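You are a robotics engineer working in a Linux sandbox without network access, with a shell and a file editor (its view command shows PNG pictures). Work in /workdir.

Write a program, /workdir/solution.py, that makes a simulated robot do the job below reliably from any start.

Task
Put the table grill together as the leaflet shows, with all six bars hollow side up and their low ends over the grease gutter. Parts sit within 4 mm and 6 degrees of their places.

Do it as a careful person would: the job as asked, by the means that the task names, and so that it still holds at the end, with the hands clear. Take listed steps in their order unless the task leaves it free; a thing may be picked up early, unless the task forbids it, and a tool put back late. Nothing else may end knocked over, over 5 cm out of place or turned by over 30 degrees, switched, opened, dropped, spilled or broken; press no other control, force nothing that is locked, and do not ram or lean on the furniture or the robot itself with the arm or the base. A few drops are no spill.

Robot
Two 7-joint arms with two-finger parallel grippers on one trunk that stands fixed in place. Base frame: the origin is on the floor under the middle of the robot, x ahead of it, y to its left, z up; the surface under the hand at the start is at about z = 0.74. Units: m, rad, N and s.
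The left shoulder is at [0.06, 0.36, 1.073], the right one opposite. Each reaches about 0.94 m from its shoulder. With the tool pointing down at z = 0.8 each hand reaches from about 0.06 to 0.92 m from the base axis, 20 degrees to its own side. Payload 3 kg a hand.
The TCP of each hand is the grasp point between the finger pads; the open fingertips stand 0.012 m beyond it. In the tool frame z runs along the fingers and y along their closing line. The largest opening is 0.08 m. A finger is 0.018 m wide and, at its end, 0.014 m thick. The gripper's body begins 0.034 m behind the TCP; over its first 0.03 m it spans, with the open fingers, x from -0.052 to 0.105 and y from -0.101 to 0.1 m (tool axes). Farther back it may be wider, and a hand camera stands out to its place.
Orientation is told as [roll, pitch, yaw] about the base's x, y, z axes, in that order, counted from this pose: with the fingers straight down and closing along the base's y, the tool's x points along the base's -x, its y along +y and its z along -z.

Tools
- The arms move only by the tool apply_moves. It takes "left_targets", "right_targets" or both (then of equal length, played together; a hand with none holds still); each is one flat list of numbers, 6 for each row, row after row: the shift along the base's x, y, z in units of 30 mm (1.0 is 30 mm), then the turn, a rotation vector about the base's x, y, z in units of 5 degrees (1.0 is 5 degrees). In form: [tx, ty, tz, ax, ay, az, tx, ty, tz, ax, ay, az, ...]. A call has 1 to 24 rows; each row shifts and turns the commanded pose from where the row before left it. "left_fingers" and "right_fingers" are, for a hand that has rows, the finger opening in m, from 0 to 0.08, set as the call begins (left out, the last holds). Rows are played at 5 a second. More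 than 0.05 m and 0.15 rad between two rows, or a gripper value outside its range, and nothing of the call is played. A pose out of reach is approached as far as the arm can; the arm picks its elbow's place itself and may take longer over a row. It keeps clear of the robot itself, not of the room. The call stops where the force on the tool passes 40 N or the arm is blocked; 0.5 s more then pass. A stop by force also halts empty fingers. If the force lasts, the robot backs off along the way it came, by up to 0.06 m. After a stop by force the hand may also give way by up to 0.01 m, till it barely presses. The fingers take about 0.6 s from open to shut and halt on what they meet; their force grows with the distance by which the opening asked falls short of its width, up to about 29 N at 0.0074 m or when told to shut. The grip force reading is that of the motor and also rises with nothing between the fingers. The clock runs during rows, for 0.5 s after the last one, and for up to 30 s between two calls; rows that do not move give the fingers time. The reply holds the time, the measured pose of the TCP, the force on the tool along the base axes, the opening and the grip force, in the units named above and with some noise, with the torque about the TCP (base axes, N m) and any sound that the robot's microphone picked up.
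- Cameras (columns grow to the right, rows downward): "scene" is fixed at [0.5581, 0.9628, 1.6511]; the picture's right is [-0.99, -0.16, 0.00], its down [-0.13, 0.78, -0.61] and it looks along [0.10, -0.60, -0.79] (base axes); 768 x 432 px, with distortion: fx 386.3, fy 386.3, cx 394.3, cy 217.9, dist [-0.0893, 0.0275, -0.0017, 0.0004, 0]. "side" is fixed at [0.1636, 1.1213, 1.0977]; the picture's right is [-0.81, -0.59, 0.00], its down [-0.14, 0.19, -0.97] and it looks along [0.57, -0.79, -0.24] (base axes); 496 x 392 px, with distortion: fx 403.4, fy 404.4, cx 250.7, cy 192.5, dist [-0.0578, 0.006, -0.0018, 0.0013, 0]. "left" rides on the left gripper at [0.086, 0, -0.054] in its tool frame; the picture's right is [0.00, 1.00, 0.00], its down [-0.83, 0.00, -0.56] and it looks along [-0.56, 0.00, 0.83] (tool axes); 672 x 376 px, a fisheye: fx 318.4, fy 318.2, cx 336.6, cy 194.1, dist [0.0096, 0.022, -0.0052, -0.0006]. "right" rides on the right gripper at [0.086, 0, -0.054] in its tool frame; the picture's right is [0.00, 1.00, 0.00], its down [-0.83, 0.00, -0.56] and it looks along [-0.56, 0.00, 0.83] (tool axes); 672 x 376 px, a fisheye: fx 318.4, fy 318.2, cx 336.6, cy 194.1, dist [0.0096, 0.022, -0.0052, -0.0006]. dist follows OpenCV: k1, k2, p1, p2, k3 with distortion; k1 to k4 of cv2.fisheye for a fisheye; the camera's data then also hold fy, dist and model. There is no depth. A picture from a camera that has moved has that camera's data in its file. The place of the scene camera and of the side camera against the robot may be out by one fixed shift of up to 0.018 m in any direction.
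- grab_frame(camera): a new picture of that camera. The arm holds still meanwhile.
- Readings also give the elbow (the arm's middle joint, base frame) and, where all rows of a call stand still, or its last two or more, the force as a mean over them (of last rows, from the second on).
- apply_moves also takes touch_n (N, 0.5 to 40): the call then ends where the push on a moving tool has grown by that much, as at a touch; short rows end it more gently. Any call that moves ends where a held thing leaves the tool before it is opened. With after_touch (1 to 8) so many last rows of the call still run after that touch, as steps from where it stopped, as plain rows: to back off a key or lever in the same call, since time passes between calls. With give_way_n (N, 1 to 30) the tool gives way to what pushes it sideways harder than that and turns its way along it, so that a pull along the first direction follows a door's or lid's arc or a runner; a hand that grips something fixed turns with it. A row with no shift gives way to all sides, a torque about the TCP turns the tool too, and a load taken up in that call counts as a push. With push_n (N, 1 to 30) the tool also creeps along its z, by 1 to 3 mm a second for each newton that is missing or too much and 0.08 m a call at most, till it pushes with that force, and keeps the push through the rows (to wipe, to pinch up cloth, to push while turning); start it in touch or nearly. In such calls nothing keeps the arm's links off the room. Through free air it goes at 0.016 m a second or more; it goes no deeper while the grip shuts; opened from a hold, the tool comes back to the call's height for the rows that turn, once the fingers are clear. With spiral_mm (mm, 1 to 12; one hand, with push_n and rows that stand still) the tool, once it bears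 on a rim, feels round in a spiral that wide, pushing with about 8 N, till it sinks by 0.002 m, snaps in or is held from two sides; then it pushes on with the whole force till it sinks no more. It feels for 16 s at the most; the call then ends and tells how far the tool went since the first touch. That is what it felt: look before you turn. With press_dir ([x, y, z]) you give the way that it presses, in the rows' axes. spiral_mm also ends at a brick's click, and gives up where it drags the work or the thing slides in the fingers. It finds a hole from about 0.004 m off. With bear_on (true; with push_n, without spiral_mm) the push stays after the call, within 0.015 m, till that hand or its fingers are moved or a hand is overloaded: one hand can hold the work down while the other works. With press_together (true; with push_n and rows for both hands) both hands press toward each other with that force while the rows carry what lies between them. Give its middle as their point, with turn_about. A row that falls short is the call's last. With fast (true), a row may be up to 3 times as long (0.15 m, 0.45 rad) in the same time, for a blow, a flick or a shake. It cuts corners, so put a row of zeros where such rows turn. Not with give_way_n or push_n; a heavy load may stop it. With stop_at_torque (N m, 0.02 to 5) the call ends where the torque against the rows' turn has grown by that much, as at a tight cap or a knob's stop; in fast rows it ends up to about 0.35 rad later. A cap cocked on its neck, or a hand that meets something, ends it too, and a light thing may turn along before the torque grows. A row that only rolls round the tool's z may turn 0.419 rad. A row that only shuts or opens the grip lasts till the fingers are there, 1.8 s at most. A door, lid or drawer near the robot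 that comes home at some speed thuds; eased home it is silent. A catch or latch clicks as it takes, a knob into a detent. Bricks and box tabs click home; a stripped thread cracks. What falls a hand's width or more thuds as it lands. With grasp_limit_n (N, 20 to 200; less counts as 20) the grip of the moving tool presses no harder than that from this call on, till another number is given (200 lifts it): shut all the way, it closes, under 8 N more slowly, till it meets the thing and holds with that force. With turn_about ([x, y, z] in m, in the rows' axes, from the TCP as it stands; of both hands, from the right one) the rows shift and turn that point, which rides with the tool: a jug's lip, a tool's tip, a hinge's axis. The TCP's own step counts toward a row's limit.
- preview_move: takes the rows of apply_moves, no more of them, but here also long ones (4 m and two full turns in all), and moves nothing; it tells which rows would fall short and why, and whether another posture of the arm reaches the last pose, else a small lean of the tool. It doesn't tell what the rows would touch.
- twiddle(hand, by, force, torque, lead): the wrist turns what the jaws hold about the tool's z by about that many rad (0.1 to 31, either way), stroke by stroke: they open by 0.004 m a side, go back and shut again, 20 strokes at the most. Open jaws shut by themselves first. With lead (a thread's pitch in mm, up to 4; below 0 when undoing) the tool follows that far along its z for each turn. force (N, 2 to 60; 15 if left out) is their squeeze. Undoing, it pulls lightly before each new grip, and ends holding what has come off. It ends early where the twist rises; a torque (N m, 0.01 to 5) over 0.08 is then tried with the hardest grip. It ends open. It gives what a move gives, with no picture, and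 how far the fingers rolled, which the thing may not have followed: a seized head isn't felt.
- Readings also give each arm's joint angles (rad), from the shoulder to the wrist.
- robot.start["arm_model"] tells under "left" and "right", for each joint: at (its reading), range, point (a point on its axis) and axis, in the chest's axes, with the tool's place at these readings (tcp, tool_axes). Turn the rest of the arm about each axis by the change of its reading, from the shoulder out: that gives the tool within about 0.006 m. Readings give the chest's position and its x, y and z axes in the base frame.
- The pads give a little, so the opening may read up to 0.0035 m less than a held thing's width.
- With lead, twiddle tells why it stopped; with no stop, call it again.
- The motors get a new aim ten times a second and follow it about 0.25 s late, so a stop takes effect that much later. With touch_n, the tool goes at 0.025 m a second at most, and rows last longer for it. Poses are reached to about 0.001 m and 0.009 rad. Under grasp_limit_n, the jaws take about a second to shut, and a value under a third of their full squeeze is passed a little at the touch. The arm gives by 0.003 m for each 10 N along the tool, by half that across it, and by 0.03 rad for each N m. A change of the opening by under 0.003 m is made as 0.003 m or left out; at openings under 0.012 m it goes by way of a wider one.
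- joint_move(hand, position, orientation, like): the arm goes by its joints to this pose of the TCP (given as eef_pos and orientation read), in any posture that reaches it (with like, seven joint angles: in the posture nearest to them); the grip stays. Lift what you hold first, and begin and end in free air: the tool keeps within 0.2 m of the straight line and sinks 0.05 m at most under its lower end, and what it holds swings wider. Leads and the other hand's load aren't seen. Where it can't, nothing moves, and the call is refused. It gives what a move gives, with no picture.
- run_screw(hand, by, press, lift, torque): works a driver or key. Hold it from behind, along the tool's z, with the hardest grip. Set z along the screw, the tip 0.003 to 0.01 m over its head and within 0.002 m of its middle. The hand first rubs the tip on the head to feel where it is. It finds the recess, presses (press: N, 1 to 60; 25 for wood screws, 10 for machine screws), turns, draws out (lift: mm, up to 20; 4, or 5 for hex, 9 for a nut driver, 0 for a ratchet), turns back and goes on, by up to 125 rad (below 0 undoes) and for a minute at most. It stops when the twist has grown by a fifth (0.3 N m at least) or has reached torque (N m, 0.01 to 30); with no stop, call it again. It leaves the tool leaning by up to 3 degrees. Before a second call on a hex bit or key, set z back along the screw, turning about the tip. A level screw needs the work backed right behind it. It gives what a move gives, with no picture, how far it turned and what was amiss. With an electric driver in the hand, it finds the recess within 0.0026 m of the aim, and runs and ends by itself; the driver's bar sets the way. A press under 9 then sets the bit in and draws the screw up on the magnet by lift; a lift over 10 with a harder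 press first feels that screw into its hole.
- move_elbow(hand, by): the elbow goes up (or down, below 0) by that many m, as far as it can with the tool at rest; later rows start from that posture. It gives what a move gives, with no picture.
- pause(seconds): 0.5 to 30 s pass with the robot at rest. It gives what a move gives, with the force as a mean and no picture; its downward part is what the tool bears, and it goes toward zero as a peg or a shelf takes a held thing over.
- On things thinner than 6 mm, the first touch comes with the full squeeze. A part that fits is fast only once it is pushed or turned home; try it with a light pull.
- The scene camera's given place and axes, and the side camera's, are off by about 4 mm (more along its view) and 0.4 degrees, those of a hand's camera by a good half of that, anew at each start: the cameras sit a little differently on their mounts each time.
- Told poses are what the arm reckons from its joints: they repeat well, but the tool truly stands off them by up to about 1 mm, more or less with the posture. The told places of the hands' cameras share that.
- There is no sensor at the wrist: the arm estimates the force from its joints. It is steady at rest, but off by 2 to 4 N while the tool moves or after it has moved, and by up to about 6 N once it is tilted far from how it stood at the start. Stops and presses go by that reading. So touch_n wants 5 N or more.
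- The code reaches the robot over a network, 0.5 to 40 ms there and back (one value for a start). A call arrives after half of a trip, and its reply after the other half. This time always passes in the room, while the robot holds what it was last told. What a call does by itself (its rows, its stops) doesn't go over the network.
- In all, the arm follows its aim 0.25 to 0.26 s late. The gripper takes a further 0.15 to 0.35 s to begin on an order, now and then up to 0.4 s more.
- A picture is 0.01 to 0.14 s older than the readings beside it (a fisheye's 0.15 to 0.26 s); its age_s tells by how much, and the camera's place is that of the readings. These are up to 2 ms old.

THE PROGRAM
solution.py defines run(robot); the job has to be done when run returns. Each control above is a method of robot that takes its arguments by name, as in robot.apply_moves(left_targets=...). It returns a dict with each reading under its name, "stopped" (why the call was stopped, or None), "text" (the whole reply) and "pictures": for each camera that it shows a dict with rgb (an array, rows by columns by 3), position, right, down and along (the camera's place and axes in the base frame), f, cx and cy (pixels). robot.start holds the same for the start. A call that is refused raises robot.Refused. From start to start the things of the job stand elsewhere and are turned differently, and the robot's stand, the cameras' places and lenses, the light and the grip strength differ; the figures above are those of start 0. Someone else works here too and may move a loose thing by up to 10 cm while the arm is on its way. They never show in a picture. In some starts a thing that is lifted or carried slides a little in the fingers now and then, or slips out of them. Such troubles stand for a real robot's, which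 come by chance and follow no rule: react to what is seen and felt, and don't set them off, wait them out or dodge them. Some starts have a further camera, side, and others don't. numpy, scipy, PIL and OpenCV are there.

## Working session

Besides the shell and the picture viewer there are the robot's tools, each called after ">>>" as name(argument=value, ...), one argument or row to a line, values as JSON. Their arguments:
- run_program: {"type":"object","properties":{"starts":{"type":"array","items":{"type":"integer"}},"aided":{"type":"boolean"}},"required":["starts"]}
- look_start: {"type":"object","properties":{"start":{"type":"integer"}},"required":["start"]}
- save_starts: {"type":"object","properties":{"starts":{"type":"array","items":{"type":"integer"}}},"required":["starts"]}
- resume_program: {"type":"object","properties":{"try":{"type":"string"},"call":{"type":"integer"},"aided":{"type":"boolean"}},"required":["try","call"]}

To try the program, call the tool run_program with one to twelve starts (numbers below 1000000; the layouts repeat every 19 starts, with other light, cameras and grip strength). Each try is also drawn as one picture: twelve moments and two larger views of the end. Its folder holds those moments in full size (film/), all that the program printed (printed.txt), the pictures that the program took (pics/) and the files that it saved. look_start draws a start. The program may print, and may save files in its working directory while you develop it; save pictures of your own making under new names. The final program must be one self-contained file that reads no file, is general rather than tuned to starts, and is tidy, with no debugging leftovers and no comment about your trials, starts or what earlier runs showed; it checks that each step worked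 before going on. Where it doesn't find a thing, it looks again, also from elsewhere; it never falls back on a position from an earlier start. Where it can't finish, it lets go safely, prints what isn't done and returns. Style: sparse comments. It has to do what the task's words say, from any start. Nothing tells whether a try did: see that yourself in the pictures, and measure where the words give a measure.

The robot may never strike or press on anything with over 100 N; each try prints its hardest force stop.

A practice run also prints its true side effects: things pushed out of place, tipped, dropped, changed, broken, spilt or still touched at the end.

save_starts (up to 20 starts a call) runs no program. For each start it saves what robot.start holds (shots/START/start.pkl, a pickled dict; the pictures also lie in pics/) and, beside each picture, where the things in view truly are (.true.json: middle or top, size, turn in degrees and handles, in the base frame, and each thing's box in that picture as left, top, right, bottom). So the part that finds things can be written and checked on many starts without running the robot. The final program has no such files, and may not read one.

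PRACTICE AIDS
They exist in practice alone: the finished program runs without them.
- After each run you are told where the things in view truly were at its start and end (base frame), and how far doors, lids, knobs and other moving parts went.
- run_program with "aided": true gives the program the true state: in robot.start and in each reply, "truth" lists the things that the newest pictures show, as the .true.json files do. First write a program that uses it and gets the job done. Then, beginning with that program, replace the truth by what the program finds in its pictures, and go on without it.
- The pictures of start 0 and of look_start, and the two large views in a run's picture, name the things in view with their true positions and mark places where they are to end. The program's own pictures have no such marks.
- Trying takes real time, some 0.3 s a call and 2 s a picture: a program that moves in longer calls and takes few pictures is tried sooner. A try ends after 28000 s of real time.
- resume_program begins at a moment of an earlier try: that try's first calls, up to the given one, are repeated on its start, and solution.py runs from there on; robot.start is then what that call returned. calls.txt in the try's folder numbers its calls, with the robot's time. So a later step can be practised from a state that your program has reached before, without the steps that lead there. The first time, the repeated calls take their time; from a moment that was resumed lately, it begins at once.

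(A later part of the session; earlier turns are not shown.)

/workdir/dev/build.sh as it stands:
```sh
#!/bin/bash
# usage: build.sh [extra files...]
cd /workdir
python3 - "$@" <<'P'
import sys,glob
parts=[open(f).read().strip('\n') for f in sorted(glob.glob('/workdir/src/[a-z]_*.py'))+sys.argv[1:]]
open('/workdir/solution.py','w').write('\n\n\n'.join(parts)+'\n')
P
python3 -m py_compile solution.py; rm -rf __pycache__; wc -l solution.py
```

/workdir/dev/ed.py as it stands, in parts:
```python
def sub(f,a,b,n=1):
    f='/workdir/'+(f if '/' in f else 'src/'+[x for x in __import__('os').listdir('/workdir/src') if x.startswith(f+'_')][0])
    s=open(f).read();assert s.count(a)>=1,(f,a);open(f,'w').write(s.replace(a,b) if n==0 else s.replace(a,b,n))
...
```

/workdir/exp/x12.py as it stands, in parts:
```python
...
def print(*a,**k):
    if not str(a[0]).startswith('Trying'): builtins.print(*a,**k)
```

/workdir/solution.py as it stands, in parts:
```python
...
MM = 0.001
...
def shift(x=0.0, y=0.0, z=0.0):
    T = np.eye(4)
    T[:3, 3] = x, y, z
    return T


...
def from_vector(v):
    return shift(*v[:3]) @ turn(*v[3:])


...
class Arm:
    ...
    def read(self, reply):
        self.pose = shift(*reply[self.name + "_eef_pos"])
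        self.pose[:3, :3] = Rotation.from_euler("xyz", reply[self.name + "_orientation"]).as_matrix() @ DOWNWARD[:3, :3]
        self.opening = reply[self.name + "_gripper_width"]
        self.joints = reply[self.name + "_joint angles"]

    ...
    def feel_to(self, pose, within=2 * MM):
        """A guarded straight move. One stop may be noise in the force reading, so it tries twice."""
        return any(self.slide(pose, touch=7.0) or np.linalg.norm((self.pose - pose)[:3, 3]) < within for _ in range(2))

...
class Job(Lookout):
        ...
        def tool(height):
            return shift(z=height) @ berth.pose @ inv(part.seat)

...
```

```bash
cd /workdir && cat src/f_scene.py src/g_plan.py
```

```text
def hand_cloud(opening, slim=False):
    """Points on the hand's underside, in the tool frame. Slim fingers stand for ones that go into a narrow gap."""
    def patch(xs, ys, z):
        return [(x, y, z) for x in xs for y in ys]

    gap = opening / 2 / MM
    points = []
    for z, across in ((12, [7] if slim else [1, 7, 13]), (-12, [12 if slim else 19]), (-22, [18 if slim else 24])):
        points += patch((-8, 0, 8), [side * (gap + y) for y in across for side in (-1, 1)], z)
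    points += patch(np.linspace(-24, 24, 7), np.linspace(-100, 100, 27), -34)
    points += patch((-32, 32), np.linspace(-104, 104, 14), -42) + patch((-24, 0, 24), (-106, 106), -44)
    points += patch((-54,), np.linspace(-30, 30, 9), -50)
    points += patch(np.linspace(70, 110, 6), np.linspace(-20, 20, 6), -42)
    return np.array(points) * MM


class Relief:
    """The height of a set of shapes over the ground plane of their frame."""

    CELL = 0.002

    def __init__(self, items, ground=0.0):
        points = np.vstack([carry(pose, shape.cloud) for shape, pose in items])
        self.low = points[:, :2].min(0) - 4 * self.CELL
        cells = np.round((points[:, :2] - self.low) / self.CELL).astype(int)
        heights = np.full(cells.max(0) + 5, ground, np.float32)
        np.maximum.at(heights, tuple(cells.T), points[:, 2])
        self.heights = cv2.dilate(heights, np.ones((3, 3)))

    def depths(self, poses, cloud):
        points = carry(poses, cloud)
        cells = np.clip(((points[..., :2] - self.low) / self.CELL + 0.5).astype(int), 0, np.array(self.heights.shape) - 1)
        return self.heights[cells[..., 0], cells[..., 1]] - points[..., 2]

    def overlap(self, poses, cloud):
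        """How far the cloud would have to rise from each pose to come clear."""
        return self.depths(poses, cloud).max(-1)


TIPS = DOWNWARD @ shift(z=-0.012)


class Kind:
    """A sort of part: the ways to hold it, and its places in the brazier's frame."""

    def __init__(self, name, shape, places, play, walls, lever, tip, gap, width, drop, hover, ends=()):
        self.name, self.shape, self.places, self.play = name, shape, places, play
        self.gap, self.width, self.drop, self.hover = gap * MM, width * MM, drop * MM, hover * MM
        self.hand, self.slim_hand = hand_cloud(self.gap), hand_cloud(self.gap, slim=True)
        half, self.top = shape.points.max(0)[[0, 2]]
        self.rim = box_cloud((shape.points.max(0) + 3 * MM) * (1, 1, 0), 0.006) + self.top * UP
        own = Relief([(shape, np.eye(4))], -1.0)
        options = [(shift(x * MM, 0, tip * MM) @ turn(z=90 * DEG) @ TIPS, 3.0) for x in ends]
        for x, y, tilt in itertools.product(np.arange(-0.084, 0.085, 0.012), walls, range(-30, 31, 10)):
            grip = shift(x, y * MM, (tip + 0.1 * abs(tilt)) * MM) @ turn(y=tilt * DEG) @ TIPS
            if abs(x) < lever * MM and own.overlap(grip, self.hand[self.hand[:, 2] < -0.03]) < -3 * MM:
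                end_unseen = half + x > 0.078
                options.append((grip, (1.25 * x / lever / MM) ** 2 + (tilt / 25) ** 2 + 1.0 * end_unseen))
        self.grips, self.costs = map(np.array, zip(*options))


PAN_KIND = Kind("coal pan", PAN, [PAN_PLACE], spread(4, 4, 0.3, 0, 0, 2), (-53.5, 53.5),
                lever=62, tip=13, gap=12, width=2.9, drop=5, hover=50)
RAIL_KIND = Kind("rail", RAIL, RAIL_PLACES, spread(3, 0.7, 0.3, 0.5, 0, 0.3), (0,),
                 lever=38, tip=18, gap=18, width=6, drop=2, hover=42)
GUTTER_KIND = Kind("gutter", GUTTER, [GUTTER_PLACE], spread(4, 1.5, 0.3, 0, 0, 0.7), (-12.5, 12.5),
                   lever=86, tip=7, gap=11, width=2.9, drop=4, hover=25, ends=(-108.5, 108.5))
BAR_KIND = Kind("bar", BAR, BAR_PLACES, spread(4, 0.3, 0.3, 0, 0, 0.1), (0,),
                lever=74, tip=7.5, gap=27, width=23.5, drop=15, hover=25)
KINDS = [PAN_KIND, RAIL_KIND, GUTTER_KIND, BAR_KIND]
HALF_TURNS = np.array([np.eye(4), turn(z=np.pi)])
ROUGHLY = spread(4, 4, 0.7, 0, 0, 1.5)


def facing(goal, pose):
    """The goal, turned round if that brings it nearer to the pose. Each part looks the same both ways."""
    return goal @ HALF_TURNS[int(goal[:3, 0] @ pose[:3, 0] < 0)]


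def close(pose, goal, mm, degrees):
    miss = to_vector(inv(facing(goal, pose)) @ pose)
    return np.linalg.norm(miss[:3]) < mm * MM and np.linalg.norm(miss[3:]) < degrees * DEG


def either_way(shape, guess, views, doubt, blockers):
    return max((Fit(shape, guess @ half, views, doubt, blockers) for half in HALF_TURNS), key=lambda fit: fit.merit)


class Thing:
    """Something that lies on the table, or in its seat on a carrier: a stand, the brazier or a hand."""

    def __init__(self, name, shape, kind=None, seat=None, carrier=None):
        self.name, self.shape, self.kind, self.seat, self.carrier = name, shape, kind, seat, carrier
        self.place, self.lost, self.askew, self.corrections, self.failed_grips = None, seat is None, False, 0, []

    @property
    def pose(self):
        return self.seat if self.carrier is None else self.carrier.pose @ self.seat

    @property
    def held(self):
        return isinstance(self.carrier, Arm)

    def sits(self, mm, degrees):
        return self.place is not None and close(self.seat, self.kind.places[self.place], mm, degrees)

    def put(self, pose, carrier=None):
        self.seat, self.carrier = pose if carrier is None else inv(carrier.pose) @ pose, carrier


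class Berth:
    """Where a part is to go: a seat on the table or on a carrier, which may be one of its kind's places."""

    def __init__(self, seat, carrier=None, place=None):
        self.seat, self.carrier, self.place = seat, carrier, place

    pose = Thing.pose


class Scene:
    """What is known of the things on the table."""

    def __init__(self):
        self.front = None
        self.brazier = Thing("brazier", BRAZIER)
        self.stands = [Thing("bar stand", BAR_STAND), Thing("rail stand", RAIL_STAND)]
        self.parts = [Thing("coal pan", PAN, PAN_KIND)]
        self.parts += [Thing("rail", RAIL, RAIL_KIND, seat, self.stands[1]) for seat in RAIL_SEATS]
        self.parts += [Thing("gutter", GUTTER, GUTTER_KIND)]
        self.parts += [Thing("bar", BAR, BAR_KIND, seat, self.stands[0]) for seat in BAR_SEATS]
        self.things = [self.brazier] + self.stands + self.parts
        self.berths = {kind: [Berth(part.seat, part.carrier) for part in self.todo(kind) if part.carrier]
                       + [Berth(seat, self.brazier, i) for i, seat in enumerate(kind.places)] for kind in KINDS}

    def todo(self, kind=None):
        return [part for part in self.parts if part.place is None and kind in (None, part.kind)]

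    def held(self):
        return [part for part in self.parts if part.held]

    def astray(self):
        """The placed parts that are off and can still be got at."""
        placed = [part for part in self.parts if part.place is not None]
        return [part for part in placed if part.kind is placed[-1].kind and part.corrections < 5
                and not part.sits(2.0 + 0.4 * part.corrections, 3)]

    def free_places(self, kind):
        return sorted(set(range(len(kind.places))) - {part.place for part in self.parts if part.kind is kind})

    def riders(self, carrier):
        return [part for part in self.parts if part.carrier is carrier and not part.lost]

    def whole(self, thing):
        """The shape of a thing with all that it carries."""
        return joined([(thing.shape, np.eye(4))] + [(part.shape, part.seat) for part in self.riders(thing)])

    def blockers(self, *seen):
        """Shapes and poses of what is known to stand round the things that are looked at."""
        return [(thing.shape, thing.pose) for thing in self.things if not thing.held
                and not any(other and (other.lost or other in seen) for other in (thing, thing.carrier))]

    def neighbours(self, part):
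        return sum(np.linalg.norm((other.pose - part.pose)[:3, 3]) < 0.045 for other in self.parts) - 1

    def loose(self):
        """The things that stay behind when the brazier is moved."""
        return self.stands + [part for part in self.parts if part.carrier in [None] + self.stands]

    def relief(self, things):
        return Relief([(thing.shape, thing.pose) for thing in things], TABLE_Z)

    def inside_edge(self, points):
        return (points[..., 0] - self.front[0] - self.front[1] * points[..., 1]).min(-1)

    def search(self, thing, plan):
        """Where the pictures seem to show a lost thing, the best guess first."""
        shape, others = self.whole(thing), self.blockers(thing)
        taken = others and Relief(others, TABLE_Z)

        def free(pose):
            points = carry(pose, shape.points)
            inside = self.inside_edge(points[:, None])
            return -0.12 < inside.min() and inside.max() < 0.52 and not (
                taken and np.mean(taken.depths(pose, shape.points) > 0.006) > 0.15)

        berths = [Berth(pose) for pose in plan.candidates(shape, shift(z=TABLE_Z), 10, free)]
        berths += [berth for berth in self.berths.get(thing.kind, [])
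                   if not any(other is thing.shape and close(pose, berth.pose, 15, 180) for other, pose in others)]
        found = []
        for berth in berths:
            points = carry(berth.pose, shape.points[::5])
            shown = {view: view.sees(points, others).mean() for view in plan.views}
            view = max(shown, key=lambda view: shown[view] - np.linalg.norm(view.eye - berth.pose[:3, 3]))
            if shown[view] > max(0.3, 0 if berth.carrier else 0.7 * view.sees(points).mean()):
                fit = either_way(shape, berth.pose, [view], ROUGHLY, others)
                found.append((fit.merit, berth if berth.carrier else Berth(fit.pose)))
        return [berth for merit, berth in sorted(found, key=lambda item: -item[0]) if merit > 0.9]
def outline(x, y, z, centre=(0, 0)):
    return box_cloud(np.array([x, y, 0]) * MM, 0.012) + np.array([*centre, z]) * MM


FOOTPRINT = np.vstack([outline(124, 89, 5), outline(160, 51, 46), outline(115, 20, 48, (0, -105))])
FEET = outline(106, 70, 0)
GUTTER_ROOM = outline(128, 32, 5)
PINCHES = [shift(x * MM, y * MM, z * MM) @ turn(z=yaw * DEG) @ turn(x=lean * DEG) @ DOWNWARD for lean in (0, -14, 14)
           for x, y, z, yaw in [(0, -81, 57, 0), (-35, -81, 57, 0), (35, -81, 57, 0), (0, 81, 72, 0),
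                                (-116, 0, 90, 90), (116, 0, 90, 90)]]


@functools.lru_cache(None)
def built_up(kind, without=None):
    """The brazier's relief with the parts up to this kind in their places."""
    return Relief([(BRAZIER, np.eye(4))] + [(k.shape, place) for k in KINDS[:KINDS.index(kind) + 1]
                                            for i, place in enumerate(k.places) if (k, i) != (kind, without)])


@functools.lru_cache(None)
def placings(kind, place):
    """Tool poses for a place, in the brazier's frame, and the cost of having to let go above it."""
    tools = kind.places[place] @ HALF_TURNS[:, None] @ kind.grips
    rise = built_up(kind, place).overlap(tools, kind.hand)
    return tools, np.where(rise < kind.drop, np.clip(rise + 2 * MM, 0, None) * 100, np.inf)


def strain(arm, tools):
    """A cost that grows near the arm's limits and is infinite beyond them."""
    slack, twist = arm.slack(tools), arm.heading(tools)[1]
    cost = np.clip(1 - slack / 0.02, 0, 1) ** 2 + 0.2 * (twist / arm.TWIST) ** 2
    return np.where((slack > 0) & (twist < arm.TWIST), cost, np.inf)


class Planner:
    """Chooses arms and grips, and where the brazier has to stand for them."""

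    BLOCKED = 100.0
    DRAG = 3.0
    CLEARING = 4.0
    OVERHUNG = 6.0

    def __init__(self, scene, arms):
        self.scene, self.arms = scene, arms
        self.gutter = next((part for part in scene.todo(GUTTER_KIND) if part.carrier is None), None)
        self.reliefs = {}

    def around(self, part):
        if part not in self.reliefs:
            later = KINDS[KINDS.index(part.kind):] + [None]
            self.reliefs[part] = self.scene.relief([t for t in self.scene.loose() if t is not part and t.kind in later])
        return self.reliefs[part]

    def pick_costs(self, kind, pose, around, brazier):
        """Costs by arm, half turn and grip."""
        tools = pose @ HALF_TURNS[:, None] @ kind.grips
        costs = np.array([strain(arm, tools) for arm in self.arms])
        near = np.isfinite(costs).any(0)
        overlap = np.zeros(near.shape)
        overlap[near] = np.maximum(around.overlap(tools[near], kind.slim_hand),
                                   built_up(kind, 0).overlap(inv(brazier) @ tools[near], kind.slim_hand))
        overhung = built_up(kind, 0).overlap(inv(brazier) @ pose, kind.rim) > 0
        return np.where(overlap < -1 * MM, costs + self.OVERHUNG * overhung, np.inf)

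    def way_out(self, part):
        """The shortest level shift that takes a part out from under whatever overhangs it."""
        around = self.scene.relief([thing for thing in self.scene.things if thing is not part])
        shifts = np.array([shift(far * np.cos(way), far * np.sin(way))
                           for far in np.arange(0, 0.08, 0.01) for way in np.arange(16) * np.pi / 8])
        return shifts[np.argmax(around.overlap(shifts @ part.pose, part.kind.rim) < 0.01)]

    def shunned(self, part, grips):
        """Costs by arm, half turn and grip for being like a grip that has failed on the part."""
        costs = np.zeros((2, 2, len(grips)))
        for arm, failed in part.failed_grips:
            apart = (HALF_TURNS[:, None] @ grips - failed)[..., :3, :] * (1, 1, 1, 25)
            costs[self.arms.index(arm)] += 2 * np.exp(-(apart ** 2).sum((2, 3)))
        return costs

    def place_costs(self, kind, place, brazier):
        tools, costs = placings(kind, place)
        return np.array([strain(arm, brazier @ tools) + costs + kind.costs for arm in self.arms])

    def pairing(self, kind, brazier):
        """Pairs the parts of a kind with its free places: a list of (cost, part, place)."""
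        parts, places = self.scene.todo(kind), self.scene.free_places(kind)
        picks = [self.pick_costs(kind, part.pose, self.around(part), brazier).min(1) for part in parts]
        puts = [self.place_costs(kind, place, brazier).min(1) for place in places]
        table = np.array([[min((a + b).min(), self.BLOCKED) for b in puts] for a in picks]).reshape(len(parts), len(places))
        return [(table[i, j], parts[i], places[j]) for i, j in zip(*linear_sum_assignment(table))]

    def drag(self, goal):
        """The best (cost, arm, grip) for sliding the brazier to the goal."""
        brazier = self.scene.brazier.pose
        way = unit(inv(brazier)[:2, :2] @ (goal - brazier)[:2, 3])
        options = [(np.inf, None, None)]
        for arm, grip in itertools.product(self.arms, self.pinches):
            lever = abs(grip[0, 3] * way[1] - grip[1, 3] * way[0])
            cost = strain(arm, np.array([brazier, goal]) @ grip).max() + (lever / 0.07) ** 2 + 50 * (1 + grip[2, 2])
            options.append((cost, arm, grip))
        return min(options, key=lambda option: option[0])

    def pinches(self):
        scene = self.scene
        riders = scene.riders(scene.brazier)
        grips = PINCHES + [part.seat @ shift(x, 0, 0.032) @ DOWNWARD for part in riders
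                           if part.kind is RAIL_KIND and part.place is not None for x in np.arange(-0.09, 0.1, 0.018)]
        grips = np.array([grip @ half for grip in grips for half in HALF_TURNS])
        relief = scene.relief(scene.loose() + [scene.brazier] + riders)
        return grips[relief.overlap(scene.brazier.pose @ grips, hand_cloud(0.016, slim=True)) < 0]

    def sweep(self, goal):
        start = self.scene.brazier.pose
        return np.linspace(start, goal, int(np.linalg.norm(goal - start) / 0.01) + 2)[1:]

    def judge(self, goal, in_the_way):
        """The cost of the rest of the job with the brazier at the goal, and whether the gutter must be set aside."""
        total, clear = 0.0, False
        for rank, kind in enumerate(KINDS):
            costs = [cost for cost, _, _ in self.pairing(kind, goal)]
            if kind is GUTTER_KIND and self.gutter:
                if goal is not self.scene.brazier.pose:
                    overshot = shift(*0.012 * unit((self.gutter.pose - goal)[:2, 3])) @ goal
                    costs = [max(costs[0], self.pairing(kind, overshot)[0][0])]
                aside = min(self.place_costs(kind, 0, goal).min(), self.BLOCKED) + self.CLEARING
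                clear = in_the_way or aside < costs[0]
                costs = [aside] if clear else costs
            total += sum(cost * (1 if cost < self.BLOCKED else 7 ** (3 - rank)) for cost in costs)
        return total, clear

    def stations(self):
        """Places for the brazier, the best first: (cost, pose, whether the gutter must be set aside)."""
        scene, here = self.scene, self.scene.brazier.pose
        fixed = scene.relief([thing for thing in scene.loose() if thing is not self.gutter])
        gutter = self.gutter and scene.relief([self.gutter])
        cost, clear = self.judge(here, False)
        found = [(cost, here, clear)]
        for dx, dy in itertools.product(np.arange(-0.28, 0.09, 0.02), np.arange(-0.16, 0.17, 0.02)):
            goal, length = shift(dx, dy) @ here, np.hypot(dx, dy)
            if length < 0.03 or not 0.03 < scene.inside_edge(carry(goal, FEET)) < 0.2:
                continue
            if fixed.overlap(self.sweep(goal), FOOTPRINT).max() > 0:
                continue
            effort = self.DRAG + 5 * length + self.drag(goal)[0]
            if effort < cost:
                rest, clear = self.judge(goal, gutter and gutter.overlap(self.sweep(goal), FOOTPRINT).max() > 0)
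                found.append((effort + rest, goal, clear))
        return sorted(found, key=lambda station: station[0])

    def transfer(self, part, pick_costs, place_costs):
        """The best (cost, arm, grip in the part's frame, half turn at the place)."""
        total = pick_costs[:, :, None] + place_costs[:, None]
        arm, before, after, grip = np.unravel_index(total.argmin(), total.shape)
        return total.min(), self.arms[arm], HALF_TURNS[before] @ part.kind.grips[grip], HALF_TURNS[before ^ after]

    def next_step(self):
        """The next arm, part, grip and berth, or None if no part can be done from here."""
        scene, brazier = self.scene, self.scene.brazier.pose
        kind = scene.todo()[0].kind
        pairs = [pair for pair in self.pairing(kind, brazier) if pair[0] < self.BLOCKED]
        if not pairs:
            return None
        _, part, place = min(pairs, key=lambda pair: (scene.neighbours(pair[1]), pair[0]))
        picks = self.pick_costs(kind, part.pose, self.around(part), brazier) + self.shunned(part, kind.grips)
        _, arm, grip, half = self.transfer(part, picks, self.place_costs(kind, place, brazier))
        return arm, part, grip, Berth(kind.places[place] @ half, scene.brazier, place)

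    def destination(self, arm, part, goal):
        """The goal for a held part if the arm reaches it, else another free place, if there is one."""
        scene, kind = self.scene, part.kind
        others = [Berth(kind.places[place] @ half, scene.brazier, place)
                  for place in scene.free_places(kind) for half in HALF_TURNS if kind is scene.todo()[0].kind]
        around = scene.relief([thing for thing in scene.things if thing is not part])
        for berth in [] if part.askew else [goal] + others:
            tool = berth.pose @ inv(part.seat)
            if arm.reaches(tool, 5 * MM) and around.overlap(tool, kind.slim_hand) < kind.drop + 3 * MM:
                return berth
        return None

    def touch(self, bar):
        """An arm, and a tool pose in the bar's frame with the fingertips on its edges."""
        options = []
        for arm, x, tilt, half in itertools.product(self.arms, (-0.04, -0.02, 0, 0.02, 0.04), range(-30, 31, 10), HALF_TURNS):
            touch = half @ shift(x, 0, BAR_KIND.top) @ turn(y=tilt * DEG) @ DOWNWARD @ shift(np.sign(tilt) * 0.009, 0, -0.012)
            options.append((strain(arm, bar.pose @ touch) + (x / 0.04) ** 2 + (tilt / 15) ** 2, arm, touch))
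        return min(options, key=lambda option: option[0])[1:]

    def regrip(self, tray, goal):
        """An arm, a shallow grip on a tray that is near its goal, and the tool's pose to come down at."""
        scene, kind = self.scene, tray.kind
        grips = shift(z=kind.top - 0.008 - carry(kind.grips, np.array([[0, 0, 0.012]]))[..., 2].min()) @ kind.grips
        both = HALF_TURNS[:, None] @ grips
        starts, ends = tray.pose @ both, goal @ both
        aside = ((ends - starts)[..., :3, 3] * starts[..., :3, 1]).sum(-1, keepdims=True)
        starts[..., :3, 3] += np.clip(aside, -3 * MM, 3 * MM) * starts[..., :3, 1]
        around = scene.relief([thing for thing in scene.things if thing is not tray])
        overlap = np.maximum(around.overlap(starts, kind.hand), around.overlap(ends, kind.hand))
        costs = np.array([strain(arm, starts) for arm in self.arms]) + self.shunned(tray, grips)
        costs += kind.costs + 500 * np.clip(overlap + 4 * MM, 0, None)
        arm, half, grip = np.unravel_index(costs.argmin(), costs.shape)
        return self.arms[arm], both[half, grip], starts[half, grip]

    def set_aside(self, goal):
        """Arm, grip and a free spot for the gutter, from which it can be hung once the brazier is at the goal."""
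        scene, gutter, here = self.scene, self.gutter, self.scene.brazier.pose
        others = [(thing.shape, thing.pose) for thing in scene.loose() if thing is not gutter]
        around = Relief(others, TABLE_Z)
        taken = Relief(others + [(BRAZIER, pose) for pose in (here, (here + goal) / 2, goal)], TABLE_Z)
        picks = self.pick_costs(GUTTER_KIND, gutter.pose, around, here)
        hangs = self.place_costs(GUTTER_KIND, 0, goal)
        span = [thing.pose[1, 3] for thing in scene.things]
        options = [(np.inf, None)]
        for x, y, yaw in itertools.product(scene.front[0] + np.arange(0.045, 0.26, 0.03),
                                           np.arange(min(span), max(span), 0.03), (0, 45, 90, 135)):
            spot = shift(x, y, TABLE_Z) @ turn(z=yaw * DEG)
            if scene.inside_edge(carry(spot, GUTTER.points)) < 0.03 or taken.overlap(spot, GUTTER_ROOM) > 0:
                continue
            puts = self.pick_costs(GUTTER_KIND, spot, around, here) + GUTTER_KIND.costs
            cost, arm, grip, half = self.transfer(gutter, picks, puts)
            overshot = shift(*0.02 * unit((spot - goal)[:2, 3])) @ goal
            cost += self.transfer(gutter, self.pick_costs(GUTTER_KIND, spot, around, overshot), hangs)[0]
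            options.append((cost + 2 * np.linalg.norm((spot - gutter.pose)[:2, 3]), (arm, grip, spot @ half)))
        return min(options, key=lambda option: option[0])[1]
```

```bash
cd /workdir && cat src/h_lookout.py src/i_job.py
```

```text
SEEN = 0.65


class Lookout:
    """Keeps the scene in step with what the hands' cameras show."""

    def __init__(self, robot):
        self.arms = [Arm(robot, "left"), Arm(robot, "right")]
        self.scene, self.overview = Scene(), None

    def use(self, arm):
        for other in self.arms:
            if other is not arm and np.linalg.norm((other.pose - other.home)[:3, 3]) > 0.03:
                other.travel(other.home)
        if arm:
            arm.unwind()

    def peer(self, x, ys, distance, arm=None):
        """Pictures of points on the table from above, by default with the arm that is handiest."""
        riders, middle = self.scene.riders, np.array([x, np.mean(ys), TABLE_Z])
        arm = arm or min(self.arms, key=lambda arm: np.linalg.norm(arm.shoulder - middle) - 0.2 * len(riders(arm)))
        self.use(arm)
        views = []
        for y in ys:
            views.append(arm.overlook(np.array([x, y, TABLE_Z]), DOWNWARD, None if riders(arm) else 0.08, distance))
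            views[-1].load = [(part.shape, part.pose) for part in riders(arm)]
        return views

    def scan(self, x):
        return [view for arm, ys in zip(self.arms, ((0.56, 0.27), (-0.26, 0.02))) for view in self.peer(x, ys, 0.38, arm)]

    def survey(self):
        first = [arm.look() for arm in self.arms]
        views = self.scan(0.72)
        for arm in self.arms:
            calibrate([view for view in first + views if view.mount is arm.mount])
        self.scene.front, self.overview = table_front(first + views), Plan(views)

    def plans(self, thing):
        """Ever more pictures to search for a thing in, beginning where it was last seen."""
        if thing.seat is None:
            yield self.overview
        else:
            last = thing.pose[:2, 3]
            yield Plan(self.peer(last[0], last[1] + np.array([-0.06, 0.06]), 0.36), last - 0.18, last + 0.18)
        for x in (0.76, 0.66, 0.82):
            self.overview = Plan(self.scan(x))
            yield self.overview

    def find(self, thing):
        scene = self.scene
        for plan, aside in zip(self.plans(thing), (0, 0.07, -0.07, 0)):
            for berth in scene.search(thing, plan)[:4]:
                views = self.peer(berth.pose[0, 3], [berth.pose[1, 3] + aside], 0.3)
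                fit = either_way(scene.whole(thing), berth.pose, views, ROUGHLY, scene.blockers(thing))
                if fit.support > SEEN:
                    thing.put(fit.pose, berth.carrier)
                    thing.place, thing.lost = berth.place, False
                    return
        raise Stuck(f"the {thing.name} could not be found")

    def locate(self, thing, views):
        """Updates the pose of something that stands on the table from the last view, and lines up the others."""
        scene, before = self.scene, thing.pose
        doubt = spread(3, 3, 0.7, 0, 0, 1) if len(views) == 1 else spread(2, 2, 0.7, 0, 0, 0.5)
        fit = Fit(scene.whole(thing), shift(z=TABLE_Z - before[2, 3]) @ before, views[-1:], doubt, scene.blockers(thing))
        if fit.support < SEEN:
            thing.lost = True
            raise Trouble(f"the {thing.name} is no longer where it was")
        thing.put(fit.pose)
        for view in views[:-1]:
            view.tool = fit.pose @ inv(before) @ view.tool

    def watch(self, view):
        """Makes sure that the things which a picture shows well have not been moved."""
        scene = self.scene
        for thing in scene.things:
            if thing.carrier is None and thing.shape.edges.size + len(scene.riders(thing)):
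                shape = scene.whole(thing)
                if view.sees(carry(thing.pose, shape.points)).mean() > 0.6:
                    self.locate(thing, [view])

    def measure(self, part, views, doubt):
        """Updates the seat of a part on its carrier. Tells whether it was seen there."""
        fit = Fit(part.shape, part.pose, views, doubt, self.scene.blockers(part))
        if fit.support > SEEN:
            part.put(fit.pose, part.carrier)
        return fit.support > SEEN

    def check_hold(self, arm, part):
        if arm.opening < 1.2 * MM:
            part.put(part.pose)
            part.lost = True
            raise Trouble(f"the {part.name} has left the fingers")

    def look_holding(self, arm, part):
        """Takes a picture, and updates how the part lies in the fingers."""
        self.check_hold(arm, part)
        view = arm.look()
        steady, slid = (Fit(part.shape, part.pose, [view], doubt, self.scene.blockers(), reach, inv(part.seat))
                        for doubt, reach in ((spread(1.5, 0.3, 0.7, 1, 0.7, 0.3), 8), (spread(6, 0.4, 4, 3, 6, 0.3), 32)))
        fit = slid if slid.merit > steady.merit + 0.2 else steady
        if steady.count > 15:
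            if fit.support < 0.5:
                part.askew = True
                raise Trouble(f"the {part.name} lies askew in the fingers")
            part.put(fit.pose, arm)
        view.load = [(part.shape, part.pose)]
        return view

    def inspect(self, arm, parts):
        """Measures how parts sit in their places, from two sides where one of them seems not to."""
        views, centre = [], np.mean([part.pose[:3, 3] for part in parts], axis=0)
        for yaw in (0, -40 * DEG * np.sign(wrap(arm.heading(arm.pose)[0] + arm.side))):
            views.append(arm.overlook(centre, turn(z=yaw) @ arm.pose))
            self.locate(self.scene.brazier, views)
            unseen = [part for part in parts if not self.measure(part, views, part.kind.play)]
            parts = [part for part in parts if part in unseen or not part.sits(1.5, 2)]
            if not parts:
                return
        for part in unseen:
            part.place, part.lost = None, True
class Job(Lookout):
    PATIENCE = 15

    def __init__(self, robot):
        super().__init__(robot)
        self.robot = robot
        self.arranged, self.drags, self.done = False, 0, False
        self.origin = self.goal = self.grip = None

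    def grasp(self, arm, part, grip, tool):
        if arm.feel_to(tool):
            arm.fingers(0.0)
            if abs(arm.opening - part.kind.width) < 1.5 * MM:
                return
            arm.fingers(part.kind.gap)
        part.failed_grips.append((arm, grip))
        raise Trouble(f"the fingers did not get hold of the {part.name}")

    def pick(self, arm, part, grip, goal):
        kind, base = part.kind, part.carrier or part
        self.use(arm)
        hover = shift(z=kind.top - carry(grip, [0, 0, 0.012])[2] + 0.014)
        views = [arm.overlook(part.pose[:3, 3], part.pose @ grip, kind.gap)]
        self.locate(base, views)
        arm.travel(hover @ part.pose @ grip)
        views.append(arm.look())
        self.locate(base, views)
        if base is not part and not self.measure(part, views, spread(2, 0.7, 1, 1, 0.3, 0.3)):
            part.lost = True
            raise Trouble(f"the {part.name} is no longer where it was")
        arm.slide(shift(z=-5 * MM) @ hover @ part.pose @ grip)
        self.grasp(arm, part, grip, part.pose @ grip)
        out = Planner(self.scene, self.arms).way_out(part) @ arm.aim
        self.origin, self.goal, self.grip = Berth(part.seat, part.carrier), goal, grip
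        part.carrier, part.seat = arm, inv(grip)
        arm.follow([shift(z=3 * MM) @ arm.aim, shift(z=3 * MM) @ out, shift(z=0.04) @ out], 0.005)

    def clearance(self, part, pose):
        """How far over a pose the held part must be let go, for the hand to stay off the other things."""
        around = self.scene.relief([thing for thing in self.scene.things if thing is not part])
        overlap = around.overlap(pose @ inv(part.seat), part.kind.hand)
        return np.clip(overlap + 2 * MM, 0.3 * MM, part.kind.drop + 2 * MM)

    def place(self, arm, part, berth):
        def tool(height):
            return shift(z=height) @ berth.pose @ inv(part.seat)

        def look():
            views.append(self.look_holding(arm, part))
            if berth.carrier:
                self.locate(berth.carrier, views)
            elif len(views) == 1:
                self.watch(views[0])

        views, hover = [], part.kind.hover
        high = max(arm.CLEAR_Z + 0.02 - tool(0)[2, 3], hover + 0.02)
        arm.travel(tool(high))
        look()
        arm.slide(tool(high - 0.01))
        for attempt in range(5):
            if not arm.feel_to(tool(hover)):
                raise Trouble(f"the {part.name} met something")
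            look()
            aside = from_vector(np.roll([1, 0, 0, 0, 0, 0], 1) * (0, 0, 1, -1, 0)[attempt] * MM)
            height = self.clearance(part, berth.pose)
            arm.slide(tool(hover - 5 * MM) @ aside)
            arm.feel_to(tool(height) @ aside)
            look()
            if close(shift(z=-height) @ part.pose, berth.pose, 3, 3):
                self.let_go(arm, part, berth)
                return
            arm.slide(shift(z=hover - height) @ arm.aim, step=0.005)
        part.askew = True
        raise Trouble(f"the {part.name} did not go home")

    def let_go(self, arm, part, berth):
        arm.fingers(part.kind.gap)
        part.seat, part.carrier, part.place = berth.seat, berth.carrier, berth.place
        arm.slide(shift(z=0.03) @ arm.aim, step=0.005)

    def put_back(self, part):
        """Lowers a part to where it came from, which also levels it in the fingers."""
        arm, tool = part.carrier, self.origin.pose @ self.grip
        arm.travel(shift(z=0.02) @ arm.aim)
        arm.travel(shift(z=0.16) @ tool)
        arm.feel_to(tool)
        self.let_go(arm, part, self.origin)
        part.lost, part.askew = True, False

    def deliver(self, part):
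        arm, scene = part.carrier, self.scene
        self.check_hold(arm, part)
        self.use(arm)
        berth = Planner(scene, self.arms).destination(arm, part, self.goal)
        if berth is None:
            part.failed_grips.append((arm, self.grip))
            return self.put_back(part)
        self.place(arm, part, berth)
        if part.place is not None:
            self.inspect(arm, [other for other in scene.riders(scene.brazier)
                               if other.kind is part.kind and other.place is not None])

    def adjust(self, tray):
        """Takes a placed tray by its rim again and shifts it by what it is off."""
        brazier, kind = self.scene.brazier, tray.kind
        seat = facing(kind.places[tray.place], tray.seat)
        arm, grip, start = Planner(self.scene, self.arms).regrip(tray, brazier.pose @ seat)
        start = inv(brazier.pose) @ start
        self.use(arm)
        views = [arm.overlook(brazier.pose[:3, 3] + 0.06 * UP, brazier.pose @ start, kind.gap)]
        self.locate(brazier, views)
        arm.travel(shift(z=0.03) @ brazier.pose @ start)
        self.locate(brazier, views + [arm.look()])
        arm.slide(shift(z=0.02) @ brazier.pose @ start)
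        self.grasp(arm, tray, grip, brazier.pose @ start)
        goal = brazier.pose @ seat @ grip
        arm.follow([shift(z=2 * MM) @ arm.aim, shift(z=2 * MM) @ goal, goal], 0.002)
        self.let_go(arm, tray, Berth(seat, brazier, tray.place))
        self.inspect(arm, [tray])

    def nudge(self, part):
        """Slides a bar along its notches by the friction of the fingertips on its edges."""
        brazier = self.scene.brazier
        arm, touch = Planner(self.scene, self.arms).touch(part)
        self.use(arm)
        arm.travel(shift(z=0.02) @ part.pose @ touch, 0.012)
        self.locate(brazier, [arm.look()])
        arm.slide(shift(z=0.008) @ part.pose @ touch)
        arm.slide(shift(z=TABLE_Z - brazier.pose[2, 3] - 3 * MM) @ part.pose @ touch, step=0.002)
        way = (inv(part.seat) @ part.kind.places[part.place])[0, 3]
        arm.slide(shift(*part.pose[:3, 0] * (way + np.sign(way) * 1.5 * MM)) @ arm.aim, step=0.002)
        arm.slide(shift(z=0.02) @ arm.aim, step=0.005)
        part.seat = part.seat @ shift(way)
        self.inspect(arm, [part])

    def drag(self, arm, grip, goal):
        brazier = self.scene.brazier
        self.use(arm)
        views = [arm.overlook(carry(brazier.pose, [0, 0, 0.06]), brazier.pose @ grip, 0.016, 0.3)]
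        self.watch(views[0])
        arm.travel(shift(z=0.035) @ brazier.pose @ grip)
        self.locate(brazier, views + [arm.look()])
        if not arm.feel_to(brazier.pose @ grip):
            raise Trouble("the fingers did not get round the brazier's wall")
        arm.fingers(0.0)
        if 2 * MM < arm.opening < 8 * MM:
            self.drags += 1
            arm.slide(shift(*(goal - brazier.pose)[:2, 3]) @ arm.aim, step=0.008)
            brazier.put(shift(*(arm.pose - brazier.pose @ grip)[:2, 3]) @ brazier.pose)
        arm.fingers(0.016)
        arm.slide(shift(z=0.03) @ arm.aim, step=0.005)
        self.locate(brazier, [arm.overlook(carry(brazier.pose, [0, 0, 0.06]), arm.pose)])

    def arrange(self):
        """Takes one step towards a layout in which the arms reach every part and place. Tells whether there was one."""
        planner = Planner(self.scene, self.arms)
        for _, goal, clear in planner.stations():
            aside = clear and planner.set_aside(goal)
            if aside:
                arm, grip, spot = aside
                self.pick(arm, planner.gutter, grip, Berth(spot))
                return True
            if not clear and goal is self.scene.brazier.pose:
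                break
            if not clear and self.drags < 5:
                self.drag(*planner.drag(goal)[1:], goal)
                return True
        return False

    def advance(self):
        move = self.arranged and Planner(self.scene, self.arms).next_step()
        if move:
            self.pick(*move)
        elif self.arrange():
            self.arranged = False
        elif self.arranged:
            raise Stuck(f"no arm can take a {self.scene.todo()[0].name} to its place")
        else:
            self.arranged = True

    def step(self):
        scene = self.scene
        lost = [thing for thing in scene.things if thing.lost]
        held, astray = scene.held(), scene.astray()
        if self.overview is None:
            self.survey()
        elif lost:
            self.arranged = False
            self.find(lost[0])
        elif held:
            self.deliver(held[0])
        elif astray:
            astray[0].corrections += 1
            (self.nudge if astray[0].kind is BAR_KIND else self.adjust)(astray[0])
        elif not scene.todo():
            arm = min(self.arms, key=lambda arm: np.linalg.norm((arm.pose - scene.brazier.pose)[:3, 3]))
            self.use(arm)
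            self.inspect(arm, [part for part in scene.parts if part.kind in (GUTTER_KIND, BAR_KIND)])
            self.done = not scene.todo() and not scene.astray()
        else:
            self.advance()

    def work(self):
        troubles = 0
        for _ in range(120):
            try:
                self.step()
            except Trouble as trouble:
                print(f"Trying again: {trouble}.")
                troubles += 1
            if self.done:
                return
            if troubles > self.PATIENCE:
                break
        raise Stuck("too many steps went wrong")

    def finish(self):
        """Sets down what is still held and takes the hands away."""
        for _ in range(3):
            with contextlib.suppress(Trouble, self.robot.Refused):
                for part in self.scene.held():
                    self.check_hold(part.carrier, part)
                    self.put_back(part)
                return self.use(None)


def run(robot):
    job = Job(robot)
    try:
        job.work()
    except (Stuck, robot.Refused) as reason:
        print(f"Stopping: {reason}.")
    job.finish()
    left = [part.name for part in job.scene.parts if not part.sits(4, 6)]
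    if left:
        print("Not in place:", ", ".join(f"{left.count(name)} x {name}" for name in dict.fromkeys(left)))
    else:
        print("The grill is put together.")
```

```bash
cd /workdir && cat dev/ed.py && python3 - <<'P'
import sys; sys.path.insert(0,'dev')
from ed import *
sub('i','''aside = from_vector(np.roll([1, 0, 0, 0, 0, 0], 1) * (0, 0, 1, -1, 0)[attempt] * MM)''','''aside = shift(y=offset * MM)''')
sub('i','''for attempt in range(5):
            if not arm.feel_to(tool(hover))''','''for offset in (0, 0, 1, -1, 0):
            if not arm.feel_to(tool(hover))''')
P
dev/build.sh; awk 'length>120{print FILENAME": "FNR": "length}' src/*.py; python3 -m pyflakes solution.py 2>&1 | head; python3 - <<'P'
import ast,re
src=open('/workdir/solution.py').read()
t=ast.parse(src)
names=set()
for n in ast.walk(t):
    if isinstance(n,(ast.FunctionDef,ast.ClassDef)): names.add(n.name)
    elif isinstance(n,ast.Name) and isinstance(n.ctx,ast.Store): names.add(n.id)
    elif isinstance(n,ast.Attribute) and isinstance(n.ctx,ast.Store): names.add(n.attr)
    elif isinstance(n,ast.arg): names.add(n.arg)
for n in sorted(names):
    if len(re.findall(r'\b'+n+r'\b',src))<2: print('once',n)
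P
```

```text
def sub(f,a,b,n=1):
    f='/workdir/'+(f if '/' in f else 'src/'+[x for x in __import__('os').listdir('/workdir/src') if x.startswith(f+'_')][0])
    s=open(f).read();assert s.count(a)>=1,(f,a);open(f,'w').write(s.replace(a,b) if n==0 else s.replace(a,b,n))
def between(f,a,b,new):
    f='/workdir/'+(f if '/' in f else 'src/'+[x for x in __import__('os').listdir('/workdir/src') if x.startswith(f+'_')][0])
    s=open(f).read();i=s.index(a);j=s.index(b,i) if b else len(s);open(f,'w').write(s[:i]+new+s[j:])
1464 solution.py
src/c_parts.py: 58: 121
src/d_vision.py: 35: 122
src/d_vision.py: 132: 121
src/f_scene.py: 32: 122
src/g_plan.py: 89: 124
src/g_plan.py: 184: 126
src/g_plan.py: 185: 126
src/h_lookout.py: 30: 122
src/h_lookout.py: 66: 121
src/h_lookout.py: 101: 122
python3.13: No module named pyflakes
once BAR_SET
once RAIL_SET
once run
once yaw_of
```

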